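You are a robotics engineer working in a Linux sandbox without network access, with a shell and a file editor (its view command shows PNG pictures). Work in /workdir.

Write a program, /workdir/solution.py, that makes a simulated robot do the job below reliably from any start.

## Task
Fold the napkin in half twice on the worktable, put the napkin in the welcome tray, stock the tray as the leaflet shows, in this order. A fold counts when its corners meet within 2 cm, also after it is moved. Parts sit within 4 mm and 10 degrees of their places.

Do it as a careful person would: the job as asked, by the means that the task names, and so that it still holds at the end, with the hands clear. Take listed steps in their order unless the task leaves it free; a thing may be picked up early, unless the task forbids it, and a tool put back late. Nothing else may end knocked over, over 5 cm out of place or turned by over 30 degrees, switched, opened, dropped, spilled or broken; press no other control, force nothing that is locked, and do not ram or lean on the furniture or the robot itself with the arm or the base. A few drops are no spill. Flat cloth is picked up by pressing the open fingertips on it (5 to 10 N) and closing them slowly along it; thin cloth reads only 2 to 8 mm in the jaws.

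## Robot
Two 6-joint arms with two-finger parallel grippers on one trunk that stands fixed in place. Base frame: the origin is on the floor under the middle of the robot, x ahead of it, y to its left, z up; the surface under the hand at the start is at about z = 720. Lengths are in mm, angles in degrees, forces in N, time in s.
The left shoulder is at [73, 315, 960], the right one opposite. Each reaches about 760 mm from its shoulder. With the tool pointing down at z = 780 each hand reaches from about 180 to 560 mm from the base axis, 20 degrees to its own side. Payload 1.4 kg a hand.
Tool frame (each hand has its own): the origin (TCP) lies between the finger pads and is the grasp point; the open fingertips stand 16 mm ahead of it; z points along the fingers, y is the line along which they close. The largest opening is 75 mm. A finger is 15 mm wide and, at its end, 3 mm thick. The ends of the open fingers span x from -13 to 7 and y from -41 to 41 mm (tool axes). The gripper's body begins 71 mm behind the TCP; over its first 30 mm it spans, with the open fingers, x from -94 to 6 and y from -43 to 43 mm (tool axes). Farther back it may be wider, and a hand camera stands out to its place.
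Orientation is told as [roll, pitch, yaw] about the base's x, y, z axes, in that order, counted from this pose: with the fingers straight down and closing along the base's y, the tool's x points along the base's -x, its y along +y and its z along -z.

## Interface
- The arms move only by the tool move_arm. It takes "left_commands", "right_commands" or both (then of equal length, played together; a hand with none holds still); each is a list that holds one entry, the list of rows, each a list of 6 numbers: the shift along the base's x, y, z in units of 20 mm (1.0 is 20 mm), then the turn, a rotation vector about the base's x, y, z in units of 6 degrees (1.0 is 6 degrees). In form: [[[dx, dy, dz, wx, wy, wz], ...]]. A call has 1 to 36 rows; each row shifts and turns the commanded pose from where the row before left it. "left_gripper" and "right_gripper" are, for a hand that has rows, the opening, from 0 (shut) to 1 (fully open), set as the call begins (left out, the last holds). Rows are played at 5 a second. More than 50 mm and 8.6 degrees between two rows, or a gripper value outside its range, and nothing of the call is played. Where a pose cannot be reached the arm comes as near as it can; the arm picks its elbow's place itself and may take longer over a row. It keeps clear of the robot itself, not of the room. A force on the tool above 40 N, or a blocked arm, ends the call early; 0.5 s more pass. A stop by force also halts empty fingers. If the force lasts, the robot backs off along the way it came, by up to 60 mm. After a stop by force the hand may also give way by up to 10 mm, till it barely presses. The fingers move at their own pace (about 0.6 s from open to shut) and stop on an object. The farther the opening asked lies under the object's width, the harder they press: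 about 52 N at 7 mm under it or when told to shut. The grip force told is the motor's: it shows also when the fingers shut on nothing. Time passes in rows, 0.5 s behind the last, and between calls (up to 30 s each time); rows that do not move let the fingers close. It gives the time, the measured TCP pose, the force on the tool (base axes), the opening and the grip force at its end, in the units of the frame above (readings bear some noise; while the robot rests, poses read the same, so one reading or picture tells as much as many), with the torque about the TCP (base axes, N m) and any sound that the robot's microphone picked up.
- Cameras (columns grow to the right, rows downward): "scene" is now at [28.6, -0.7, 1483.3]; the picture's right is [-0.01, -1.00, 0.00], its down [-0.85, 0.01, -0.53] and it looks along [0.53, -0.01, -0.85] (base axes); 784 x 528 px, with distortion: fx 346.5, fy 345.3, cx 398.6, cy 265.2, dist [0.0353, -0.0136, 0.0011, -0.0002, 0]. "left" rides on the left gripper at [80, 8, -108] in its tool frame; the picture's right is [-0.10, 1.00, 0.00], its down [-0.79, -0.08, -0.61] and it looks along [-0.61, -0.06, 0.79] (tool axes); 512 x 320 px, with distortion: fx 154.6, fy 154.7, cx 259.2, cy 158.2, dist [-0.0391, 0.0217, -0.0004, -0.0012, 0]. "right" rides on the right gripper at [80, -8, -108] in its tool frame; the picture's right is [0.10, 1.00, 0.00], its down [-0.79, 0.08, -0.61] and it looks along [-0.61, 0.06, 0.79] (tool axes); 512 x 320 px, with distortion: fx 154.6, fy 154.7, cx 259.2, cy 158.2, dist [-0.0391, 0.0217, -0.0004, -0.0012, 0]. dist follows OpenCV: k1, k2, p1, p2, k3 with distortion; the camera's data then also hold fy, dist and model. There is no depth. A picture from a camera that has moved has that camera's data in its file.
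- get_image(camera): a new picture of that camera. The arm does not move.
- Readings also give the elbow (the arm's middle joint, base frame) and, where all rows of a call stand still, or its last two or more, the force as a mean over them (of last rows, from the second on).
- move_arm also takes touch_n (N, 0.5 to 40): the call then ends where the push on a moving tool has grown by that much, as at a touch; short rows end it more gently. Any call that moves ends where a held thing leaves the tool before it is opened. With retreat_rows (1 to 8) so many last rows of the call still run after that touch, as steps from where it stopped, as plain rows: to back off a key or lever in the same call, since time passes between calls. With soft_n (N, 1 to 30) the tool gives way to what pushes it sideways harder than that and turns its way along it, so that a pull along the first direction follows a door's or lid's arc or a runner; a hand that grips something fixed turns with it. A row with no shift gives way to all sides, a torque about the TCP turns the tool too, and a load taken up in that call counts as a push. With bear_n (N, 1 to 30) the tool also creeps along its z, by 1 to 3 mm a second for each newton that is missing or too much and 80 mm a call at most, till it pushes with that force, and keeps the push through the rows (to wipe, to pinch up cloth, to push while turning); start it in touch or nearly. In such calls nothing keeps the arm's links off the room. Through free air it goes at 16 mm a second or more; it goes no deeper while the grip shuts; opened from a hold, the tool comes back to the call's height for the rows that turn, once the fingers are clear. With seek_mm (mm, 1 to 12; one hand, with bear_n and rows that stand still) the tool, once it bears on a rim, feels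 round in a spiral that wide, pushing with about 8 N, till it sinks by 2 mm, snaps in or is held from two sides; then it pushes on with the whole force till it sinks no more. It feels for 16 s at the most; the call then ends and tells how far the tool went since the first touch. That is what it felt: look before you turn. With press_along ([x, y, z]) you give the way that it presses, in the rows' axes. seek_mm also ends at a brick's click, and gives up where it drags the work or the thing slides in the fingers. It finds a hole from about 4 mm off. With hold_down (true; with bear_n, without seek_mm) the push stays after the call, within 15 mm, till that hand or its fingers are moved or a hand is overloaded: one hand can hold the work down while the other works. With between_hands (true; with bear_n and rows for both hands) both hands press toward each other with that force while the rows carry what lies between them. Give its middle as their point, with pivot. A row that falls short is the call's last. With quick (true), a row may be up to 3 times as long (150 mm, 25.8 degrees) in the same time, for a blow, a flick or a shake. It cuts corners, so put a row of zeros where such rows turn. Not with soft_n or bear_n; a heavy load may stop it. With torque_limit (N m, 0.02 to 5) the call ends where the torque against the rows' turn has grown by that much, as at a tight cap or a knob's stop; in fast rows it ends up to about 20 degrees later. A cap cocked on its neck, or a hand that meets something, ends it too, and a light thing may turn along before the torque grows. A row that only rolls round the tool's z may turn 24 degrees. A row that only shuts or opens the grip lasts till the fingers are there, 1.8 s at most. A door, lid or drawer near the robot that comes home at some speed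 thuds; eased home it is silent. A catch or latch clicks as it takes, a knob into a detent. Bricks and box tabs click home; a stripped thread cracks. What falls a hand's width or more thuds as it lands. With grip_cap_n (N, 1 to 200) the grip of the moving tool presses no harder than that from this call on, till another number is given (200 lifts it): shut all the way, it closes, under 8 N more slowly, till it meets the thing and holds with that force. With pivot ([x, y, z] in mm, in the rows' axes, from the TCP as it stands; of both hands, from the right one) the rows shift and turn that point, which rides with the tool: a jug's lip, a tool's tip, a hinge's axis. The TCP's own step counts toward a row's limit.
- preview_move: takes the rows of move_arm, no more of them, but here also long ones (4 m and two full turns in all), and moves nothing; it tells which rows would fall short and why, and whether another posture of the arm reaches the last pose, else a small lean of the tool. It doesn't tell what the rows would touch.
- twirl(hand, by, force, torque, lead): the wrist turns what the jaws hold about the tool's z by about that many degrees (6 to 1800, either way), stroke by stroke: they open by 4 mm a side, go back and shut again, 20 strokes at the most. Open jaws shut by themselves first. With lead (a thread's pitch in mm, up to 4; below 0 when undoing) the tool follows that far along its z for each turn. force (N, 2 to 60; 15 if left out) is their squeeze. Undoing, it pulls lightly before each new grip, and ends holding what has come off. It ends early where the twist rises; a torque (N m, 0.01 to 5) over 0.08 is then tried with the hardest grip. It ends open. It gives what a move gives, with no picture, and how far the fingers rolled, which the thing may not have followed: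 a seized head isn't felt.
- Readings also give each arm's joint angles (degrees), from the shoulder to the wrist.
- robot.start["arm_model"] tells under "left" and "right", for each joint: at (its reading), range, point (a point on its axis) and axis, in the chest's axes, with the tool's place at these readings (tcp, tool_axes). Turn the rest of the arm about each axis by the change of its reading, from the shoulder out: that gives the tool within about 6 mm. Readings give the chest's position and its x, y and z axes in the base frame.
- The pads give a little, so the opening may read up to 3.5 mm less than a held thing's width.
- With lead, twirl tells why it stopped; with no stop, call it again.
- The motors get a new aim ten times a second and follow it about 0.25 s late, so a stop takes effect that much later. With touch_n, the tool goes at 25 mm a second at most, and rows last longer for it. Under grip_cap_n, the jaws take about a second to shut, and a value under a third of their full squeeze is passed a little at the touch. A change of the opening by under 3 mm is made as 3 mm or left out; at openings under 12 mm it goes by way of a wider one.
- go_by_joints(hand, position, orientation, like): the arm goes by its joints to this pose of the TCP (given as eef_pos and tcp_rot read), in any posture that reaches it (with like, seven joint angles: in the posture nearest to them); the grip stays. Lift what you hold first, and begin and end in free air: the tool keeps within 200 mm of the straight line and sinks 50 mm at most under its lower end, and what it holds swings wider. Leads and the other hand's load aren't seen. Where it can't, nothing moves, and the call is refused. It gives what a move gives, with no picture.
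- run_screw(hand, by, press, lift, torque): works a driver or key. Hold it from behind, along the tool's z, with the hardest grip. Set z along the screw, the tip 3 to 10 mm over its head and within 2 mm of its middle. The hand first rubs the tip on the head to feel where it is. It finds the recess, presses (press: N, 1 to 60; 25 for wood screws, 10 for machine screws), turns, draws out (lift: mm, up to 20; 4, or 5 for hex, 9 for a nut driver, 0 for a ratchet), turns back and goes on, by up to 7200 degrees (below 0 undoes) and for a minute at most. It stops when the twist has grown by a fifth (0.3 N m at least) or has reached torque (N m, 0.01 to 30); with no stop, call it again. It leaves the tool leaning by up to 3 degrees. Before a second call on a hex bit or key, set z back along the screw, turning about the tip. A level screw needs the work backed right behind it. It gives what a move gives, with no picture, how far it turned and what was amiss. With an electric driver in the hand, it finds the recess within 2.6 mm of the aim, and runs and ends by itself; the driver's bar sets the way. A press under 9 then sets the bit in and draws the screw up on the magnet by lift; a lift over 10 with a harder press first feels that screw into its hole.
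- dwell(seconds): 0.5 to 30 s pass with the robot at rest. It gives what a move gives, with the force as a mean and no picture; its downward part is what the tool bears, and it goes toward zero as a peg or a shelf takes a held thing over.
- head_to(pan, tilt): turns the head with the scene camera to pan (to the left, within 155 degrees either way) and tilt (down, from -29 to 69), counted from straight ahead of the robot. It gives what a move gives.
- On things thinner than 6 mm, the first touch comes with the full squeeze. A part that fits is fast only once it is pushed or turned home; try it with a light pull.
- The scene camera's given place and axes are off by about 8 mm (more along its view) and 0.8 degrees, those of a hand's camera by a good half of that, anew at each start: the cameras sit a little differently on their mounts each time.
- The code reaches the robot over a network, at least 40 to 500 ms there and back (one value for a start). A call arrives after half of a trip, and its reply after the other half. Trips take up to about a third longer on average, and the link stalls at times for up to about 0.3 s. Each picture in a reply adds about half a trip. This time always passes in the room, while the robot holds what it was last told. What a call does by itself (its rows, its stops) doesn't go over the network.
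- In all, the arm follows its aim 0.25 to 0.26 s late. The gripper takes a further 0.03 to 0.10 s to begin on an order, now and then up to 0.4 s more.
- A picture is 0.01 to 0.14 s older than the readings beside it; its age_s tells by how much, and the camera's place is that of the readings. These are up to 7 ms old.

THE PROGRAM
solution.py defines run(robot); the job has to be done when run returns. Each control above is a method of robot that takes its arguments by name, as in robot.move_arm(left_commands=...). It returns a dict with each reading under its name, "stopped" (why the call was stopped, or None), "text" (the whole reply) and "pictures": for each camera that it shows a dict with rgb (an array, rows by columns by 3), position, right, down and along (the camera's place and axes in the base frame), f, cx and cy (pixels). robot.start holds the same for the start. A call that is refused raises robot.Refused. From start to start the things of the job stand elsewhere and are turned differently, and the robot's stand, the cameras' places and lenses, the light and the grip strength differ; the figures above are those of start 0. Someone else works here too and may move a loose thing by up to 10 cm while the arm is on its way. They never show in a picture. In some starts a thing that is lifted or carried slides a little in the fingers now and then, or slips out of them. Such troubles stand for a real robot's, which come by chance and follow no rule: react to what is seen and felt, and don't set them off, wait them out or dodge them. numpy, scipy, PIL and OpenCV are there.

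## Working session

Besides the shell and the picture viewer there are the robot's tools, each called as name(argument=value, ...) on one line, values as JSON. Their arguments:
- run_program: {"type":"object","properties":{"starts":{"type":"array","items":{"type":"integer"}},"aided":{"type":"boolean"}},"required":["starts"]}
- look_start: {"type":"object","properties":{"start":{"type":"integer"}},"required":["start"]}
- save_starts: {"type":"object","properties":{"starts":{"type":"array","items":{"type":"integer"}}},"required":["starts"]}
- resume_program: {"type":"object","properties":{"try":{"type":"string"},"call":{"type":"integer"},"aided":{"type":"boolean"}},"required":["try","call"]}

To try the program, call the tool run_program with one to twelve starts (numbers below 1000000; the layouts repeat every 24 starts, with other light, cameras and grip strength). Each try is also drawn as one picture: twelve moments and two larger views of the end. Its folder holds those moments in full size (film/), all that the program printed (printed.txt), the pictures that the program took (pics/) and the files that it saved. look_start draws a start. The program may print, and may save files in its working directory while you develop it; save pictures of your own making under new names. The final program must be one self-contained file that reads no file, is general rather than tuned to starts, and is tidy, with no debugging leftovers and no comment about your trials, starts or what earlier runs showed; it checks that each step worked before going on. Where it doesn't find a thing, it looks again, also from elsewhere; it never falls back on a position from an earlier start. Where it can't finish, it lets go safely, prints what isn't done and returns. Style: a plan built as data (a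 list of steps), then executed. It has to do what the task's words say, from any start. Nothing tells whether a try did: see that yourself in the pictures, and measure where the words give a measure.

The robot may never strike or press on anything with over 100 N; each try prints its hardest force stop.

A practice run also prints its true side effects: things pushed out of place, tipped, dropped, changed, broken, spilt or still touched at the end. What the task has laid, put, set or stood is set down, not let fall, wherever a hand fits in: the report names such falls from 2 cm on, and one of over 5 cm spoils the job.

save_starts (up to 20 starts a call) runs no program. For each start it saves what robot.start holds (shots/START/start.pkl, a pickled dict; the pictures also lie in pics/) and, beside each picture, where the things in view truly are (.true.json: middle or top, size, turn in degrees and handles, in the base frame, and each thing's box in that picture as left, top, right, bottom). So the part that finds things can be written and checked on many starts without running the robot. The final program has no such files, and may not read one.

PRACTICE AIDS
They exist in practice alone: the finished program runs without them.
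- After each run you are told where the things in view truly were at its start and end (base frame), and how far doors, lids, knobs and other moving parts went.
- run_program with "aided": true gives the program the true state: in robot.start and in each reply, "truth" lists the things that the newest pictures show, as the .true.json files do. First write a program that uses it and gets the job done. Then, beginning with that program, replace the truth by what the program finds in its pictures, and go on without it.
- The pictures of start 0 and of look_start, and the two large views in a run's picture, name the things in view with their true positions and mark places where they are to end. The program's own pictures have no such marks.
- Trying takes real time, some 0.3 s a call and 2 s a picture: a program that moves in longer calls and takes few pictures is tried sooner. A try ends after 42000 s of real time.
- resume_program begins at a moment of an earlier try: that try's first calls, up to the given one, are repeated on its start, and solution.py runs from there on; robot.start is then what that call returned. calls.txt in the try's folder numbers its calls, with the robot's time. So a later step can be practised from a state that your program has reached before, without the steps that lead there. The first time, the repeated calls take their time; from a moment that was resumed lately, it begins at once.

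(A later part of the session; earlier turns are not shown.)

```bash
cd /workdir/runs; for d in 060_start*; do echo "== $d"; grep -E "SEE|TROUBLE|HANG" $d/log.txt | sed -e 's/true //; s/area //' | awk '{ $1=""; $2=""; print }' | sed -e 's/  */ /g; s/\. / /g; s/\.\]/]/g; s/SEE spread \([0-9.]*\) sides.*/S\1/; s/sides \[[^]]*\] [0-9.]*//; s/; the commanded.*//; s/,//g' | cut -c1-110 | awk '/ S[0-9]/{printf "%s ",$2; next} {print}' | uniq -c -f1 | sed -e 's/^ *1 //' | cut -c1-200 | head -22; echo; done
```

```text
== 060_start480
S0.2 S0.37 S0.71 S0.69  765r] TROUBLE a hand fell short of its way [46.0 46.0]
S0.69  804r] TROUBLE a hand fell short of its way [46.0 46.0]
S0.69 S0.56  1038r] TROUBLE the napkin is not in the fingers [30.0 30.0]
S0.52 S0.71 S0.93  1527r] HANG 1 [285 270 10 21 275 279] [53 40 44 72]
 1587r] SEE fold1 0.5  [288 281 2 12 286 283] [11 5 4 12]
 1658r] SEE swivel 0.49  [285 278 2 12 283 280] [10 5 4 12]
 1822r] HANG 2 [10 58 89 102 82 111] [45 43 1 12]
 1887r] SEE fold2 0.31  [36 17 123 111 109 121] [ 1 13 1 17]

== 060_start489
S0.2 S0.53 S0.6 S0.86 S0.9 S0.88  1241r] TROUBLE a hand fell short of its way [29.9 30.4]
S0.79 S0.84 S0.78  1606r] TROUBLE stopped in row 1 (left hand): the arm was blocked (arm near the other arm)
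S0.78 S0.91 S0.9 S0.82 S0.87 S0.87 

== 060_start503
S0.2 S0.64 S0.91  568r] HANG 1 [294 278 37 54 296 281] [50 28 63 84]
 638r] SEE fold1 0.54  [294 285 36 32 298 285] [ 1 1 12 2]
 716r] SEE swivel 0.53  [286 280 37 32 292 278] [ 2 1 12 2]
 723r] TROUBLE there is no room to fold the napkin again ['run' 'cycle' 'fold_again' 'first']
S0.53 S0.54  1046r] TROUBLE stopped in row 5 (right hand): the held thing left the tool
S0.51  1108r] TROUBLE the napkin is not in the fingers [30.1 30.2]
S0.51 S0.52 S0.68  1470r] TROUBLE the right hand cannot reach [ 342 -192 887] [46.1 46.2]
S0.68 S0.8  1800r] TROUBLE a hand fell short of its way [30.2 29.9]
S0.64 S0.77 S0.8 S0.79  2513r] TROUBLE a hand fell short of its way [46.2 45.8]
S0.79 S0.94  2772r] HANG 1 [245 282 44 21 285 240] [54 61 49 59]
 2824r] SEE fold1 0.5  [278 288 13 13 291 275] [16 2 1 4]
 2908r] SEE swivel 0.46  [275 284 11 13 286 273] [15 2 1 3]
 2913r] TROUBLE there is no room to fold the napkin again ['run' 'cycle' 'fold_again' 'first']

== 060_start507
S0.2 S0.58 S0.73  610r] TROUBLE a hand fell short of its way [29.8 29.8]
S0.61 S0.85 S0.9 S0.94  1271r] HANG 1 [63 5 234 293 297 230] [69 70 49 52]
 1330r] SEE fold1 0.49  [55 8 245 291 299 237] [1 1 6 4]
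 1400r] SEE swivel 0.48  [53 7 241 285 292 234] [1 2 6 4]
 1400r] TROUBLE there is no room to fold the napkin again ['run' 'cycle' 'fold_again' 'first']
S0.48 S0.47 S0.4 S0.35 S0.42  2564r] TROUBLE a hand fell short of its way [30.2 30.4]
S0.48 

== 060_start514
S0.2 S0.6 S0.95  554r] HANG 1 [30 16 290 288 295 282] [48 53 52 65]
 617r] SEE fold1 0.5  [10 9 296 294 300 290] [7 1 1 2]
 742r] SEE swivel 0.5  [8 9 293 291 297 287] [7 1 1 2]
 742r] TROUBLE there is no room to fold the napkin again ['run' 'cycle' 'fold_again' 'first']
S0.5 S0.47 S0.48  1245r] TROUBLE the napkin is not in the fingers [29.6 30.0]
S0.49 S0.42  1482r] TROUBLE the napkin is not in the fingers [30.0 30.0]
S0.44 S0.74 S0.86 S0.88  2128r] HANG 1 [29 11 261 281 280 262] [45 65 46 52]
 2182r] SEE fold1 0.5  [13 4 291 293 295 290] [1 1 1 1]
 2465r] SEE swivel 0.5  [12 8 278 275 281 273] [1 1 1 1]
 2644r] HANG 2 [31 149 274 289 260 293] [122 142 -1 135]
 2701r] SEE fold2 0.47  [15 151 271 281 258 289] [1 1 1 2]

== 060_start525
S0.2 S0.6 S0.92  581r] HANG 1 [290 291 4 8 294 287] [44 50 49 50]
 645r] SEE fold1 0.5  [292 294 4 3 296 290] [2 4 4 1]
 732r] SEE swivel 0.5  [289 293 6 2 295 287] [2 3 3 1]
 733r] TROUBLE there is no room to fold the napkin again ['run' 'cycle' 'fold_again' 'first']
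S0.5 S0.31 S0.3 S0.59 S0.81 S0.63 S0.45 S0.47 S0.43 S0.57 

== 060_start532
S0.2 S0.53 S0.87  505r] TROUBLE there is no room to fold the napkin ['run' 'cycle' 'fold_once' 'first']
S0.88  591r] HANG 1 [279 288 18 9 287 280] [53 44 46 49]
 654r] SEE fold1 0.49  [290 291 7 10 293 288] [ 1 1 7 11]
 730r] SEE swivel 0.47  [268 260 8 23 273 254] [ 1 1 6 10]
 859r] HANG 2 [24 73 32 29 48 51] [65 56 53 87]
 926r] SEE fold2 0.26  [49 27 30 13 20 56] [1 0 1 6]
 1035r] TROUBLE the napkin is not in the fingers ['cycle' 'lay' 'pinch' 'check_held']
S0.25 S0.3  1389r] TROUBLE the hands cannot hold the napkin there [30.1 29.8]
S0.25 S0.42 S0.5 S0.66 S0.83 S0.95  2244r] TROUBLE there is no room to fold the napkin ['run' 'cycle' 'fold_once' 'first']
S0.95  2246r] TROUBLE there is no room to fold the napkin ['run' 'cycle' 'fold_once' 'first']
S0.95  2248r] TROUBLE there is no room to fold the napkin ['run' 'cycle' 'fold_once' 'first']
S0.95  2419r] TROUBLE there is no room to fold the napkin ['run' 'cycle' 'fold_once' 'first']
S0.95  2421r] TROUBLE there is no room to fold the napkin ['run' 'cycle' 'fold_once' 'first']
S0.95  2423r] TROUBLE there is no room to fold the napkin ['run' 'cycle' 'fold_once' 'first']
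S0.95  2425r] TROUBLE there is no room to fold the napkin ['run' 'cycle' 'fold_once' 'first']
S0.95  2427r] TROUBLE there is no room to fold the napkin ['run' 'cycle' 'fold_once' 'first']
S0.95  2429r] TROUBLE there is no room to fold the napkin ['run' 'cycle' 'fold_once' 'first']
S0.95  2431r] TROUBLE there is no room to fold the napkin ['run' 'cycle' 'fold_once' 'first']
S0.95  2433r] TROUBLE there is no room to fold the napkin ['run' 'cycle' 'fold_once' 'first']
S0.95  2436r] TROUBLE there is no room to fold the napkin ['run' 'cycle' 'fold_once' 'first']
S0.95  2438r] TROUBLE there is no room to fold the napkin ['run' 'cycle' 'fold_once' 'first']
S0.95  2440r] TROUBLE there is no room to fold the napkin ['run' 'cycle' 'fold_once' 'first']

== 060_start536
S0.2 S0.63 S0.71 S0.93  656r] TROUBLE there is no room to fold the napkin ['run' 'cycle' 'fold_once' 'first']
S0.93  658r] TROUBLE there is no room to fold the napkin ['run' 'cycle' 'fold_once' 'first']
S0.93  660r] TROUBLE there is no room to fold the napkin ['run' 'cycle' 'fold_once' 'first']
S0.93  662r] TROUBLE there is no room to fold the napkin ['run' 'cycle' 'fold_once' 'first']
S0.93  664r] TROUBLE there is no room to fold the napkin ['run' 'cycle' 'fold_once' 'first']
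S0.93  667r] TROUBLE there is no room to fold the napkin ['run' 'cycle' 'fold_once' 'first']
S0.93  669r] TROUBLE there is no room to fold the napkin ['run' 'cycle' 'fold_once' 'first']
S0.93  671r] TROUBLE there is no room to fold the napkin ['run' 'cycle' 'fold_once' 'first']
S0.93  673r] TROUBLE there is no room to fold the napkin ['run' 'cycle' 'fold_once' 'first']
S0.93  675r] TROUBLE there is no room to fold the napkin ['run' 'cycle' 'fold_once' 'first']
S0.93  677r] TROUBLE there is no room to fold the napkin ['run' 'cycle' 'fold_once' 'first']
S0.93  679r] TROUBLE there is no room to fold the napkin ['run' 'cycle' 'fold_once' 'first']
S0.93  681r] TROUBLE there is no room to fold the napkin ['run' 'cycle' 'fold_once' 'first']
S0.93  683r] TROUBLE there is no room to fold the napkin ['run' 'cycle' 'fold_once' 'first']
S0.93  685r] TROUBLE there is no room to fold the napkin ['run' 'cycle' 'fold_once' 'first']
S0.93  687r] TROUBLE there is no room to fold the napkin ['run' 'cycle' 'fold_once' 'first']
S0.93  690r] TROUBLE there is no room to fold the napkin ['run' 'cycle' 'fold_once' 'first']
S0.93  692r] TROUBLE there is no room to fold the napkin ['run' 'cycle' 'fold_once' 'first']
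S0.93  694r] TROUBLE there is no room to fold the napkin ['run' 'cycle' 'fold_once' 'first']
S0.93  696r] TROUBLE there is no room to fold the napkin ['run' 'cycle' 'fold_once' 'first']
S0.93  698r] TROUBLE there is no room to fold the napkin ['run' 'cycle' 'fold_once' 'first']
S0.93  700r] TROUBLE there is no room to fold the napkin ['run' 'cycle' 'fold_once' 'first']

== 060_start546
S0.2 S0.55  384r] TROUBLE stopped in row 5 (left hand): the force on the tool passed its limit at 45 N (the readings are 
S0.56  506r] TROUBLE the napkin is not in the fingers [30.0 30.0]
S0.55 S0.76 S0.96  959r] HANG 1 [281 284 13 12 291 274] [46 56 48 52]
 1037r] SEE fold1 0.49  [294 293 6 6 298 289] [4 1 6 5]
 1121r] SEE swivel 0.5  [290 292 9 6 297 286] [4 1 7 5]
 1220r] HANG 2 [18 16 32 21 24 33] [44 44 58 62]
 1284r] SEE fold2 0.26  [32 7 33 10 13 35] [ 4 10 1 6]
S0.52 S0.58 S0.82 S0.92  2100r] HANG 1 [20 14 262 289 275 275] [67 54 50 49]
 2151r] SEE fold1 0.5  [19 8 288 292 299 281] [4 1 4 7]
 2216r] SEE swivel 0.5  [21 6 280 286 292 274] [3 1 4 6]
 2483r] HANG 2 [9 9 30 31 38 23] [66 63 66 67]
 2583r] SEE fold2 0.21  [8 57 23 64 24 70] [5 2 1 1]

== 060_start554
S0.19 S0.42 S0.36 S0.46 S0.57  1096r] TROUBLE stopped in row 7 (right hand): the held thing left the tool
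S0.57 S0.76  1315r] TROUBLE a hand fell short of its way [45.8 46.1]
S0.76 S0.82 S0.8  1665r] TROUBLE a hand fell short of its way [45.8 46.1]
S0.8  1695r] TROUBLE a hand fell short of its way [49.8 50.1]
S0.8 S0.93  1996r] HANG 1 [266 285 26 16 286 264] [46 65 49 52]
 2055r] SEE fold1 0.5  [279 285 17 14 291 273] [ 4 14 14 16]
 2220r] SEE swivel 0.49  [278 284 17 12 290 272] [ 5 14 15 16]
 2564r] HANG 2 [276 282 15 23 288 270] [123 130 123 134]
 2637r] SEE fold2 0.3  [273 283 21 14 288 267] [ 7 11 5 18]

== 060_start557
S0.2 S0.57 S0.78 S0.97  781r] HANG 1 [52 16 278 291 305 266] [69 62 50 53]
 850r] SEE fold1 0.49  [26 19 286 290 306 271] [ 7 1 1 12]
 930r] SEE swivel 0.49  [28 20 278 285 302 262] [ 6 1 1 11]
 931r] TROUBLE there is no room to fold the napkin again ['run' 'cycle' 'fold_again' 'first']
S0.49 S0.47 S0.46 S0.47 S0.48 S0.69 S0.91  2120r] HANG 1 [278 288 22 11 295 271] [50 65 54 52]
 2189r] SEE fold1 0.49  [278 296 25 3 296 278] [ 4 13 2 1]
 2444r] SEE swivel 0.48  [268 286 26 4 286 269] [ 5 13 1 1]
 2449r] TROUBLE there is no room to fold the napkin again ['run' 'cycle' 'fold_again' 'first']
S0.48 S0.49 

== 060_start567
S0.2 S0.54 S0.76 S0.85 S0.84 S0.84 S0.86 S0.9 S0.77 S0.58  1525r] TROUBLE a hand fell short of its way [50.0 50.0]
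S0.58 S0.7 S0.3 S0.74 S0.93  2478r] HANG 1 [278 285 36 36 292 274] [52 55 51 54]
 2540r] SEE fold1 0.51  [293 286 2 10 292 287] [1 2 1 9]
 2623r] SEE swivel 0.47  [275 255 8 46 282 247] [1 1 1 8]
 2623r] TROUBLE there is no room to fold the napkin again ['run' 'cycle' 'fold_again' 'first']
```

```bash
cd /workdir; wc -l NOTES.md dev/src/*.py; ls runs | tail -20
```

```text
   50 NOTES.md
  216 dev/src/a_geometry.py
  159 dev/src/b_table.py
  346 dev/src/c_arms.py
   48 dev/src/d_room.py
   31 dev/src/e_tray.py
  158 dev/src/g_cloth.py
  122 dev/src/k_hands.py
  474 dev/src/m_napkin.py
 1604 total
058_start352
058_start369
058_start378
058_start385
058_start405
058_start422
058_start431
059_start288
060_start480
060_start489
060_start503
060_start507
060_start514
060_start525
060_start532
060_start536
060_start546
060_start554
060_start557
060_start567
```

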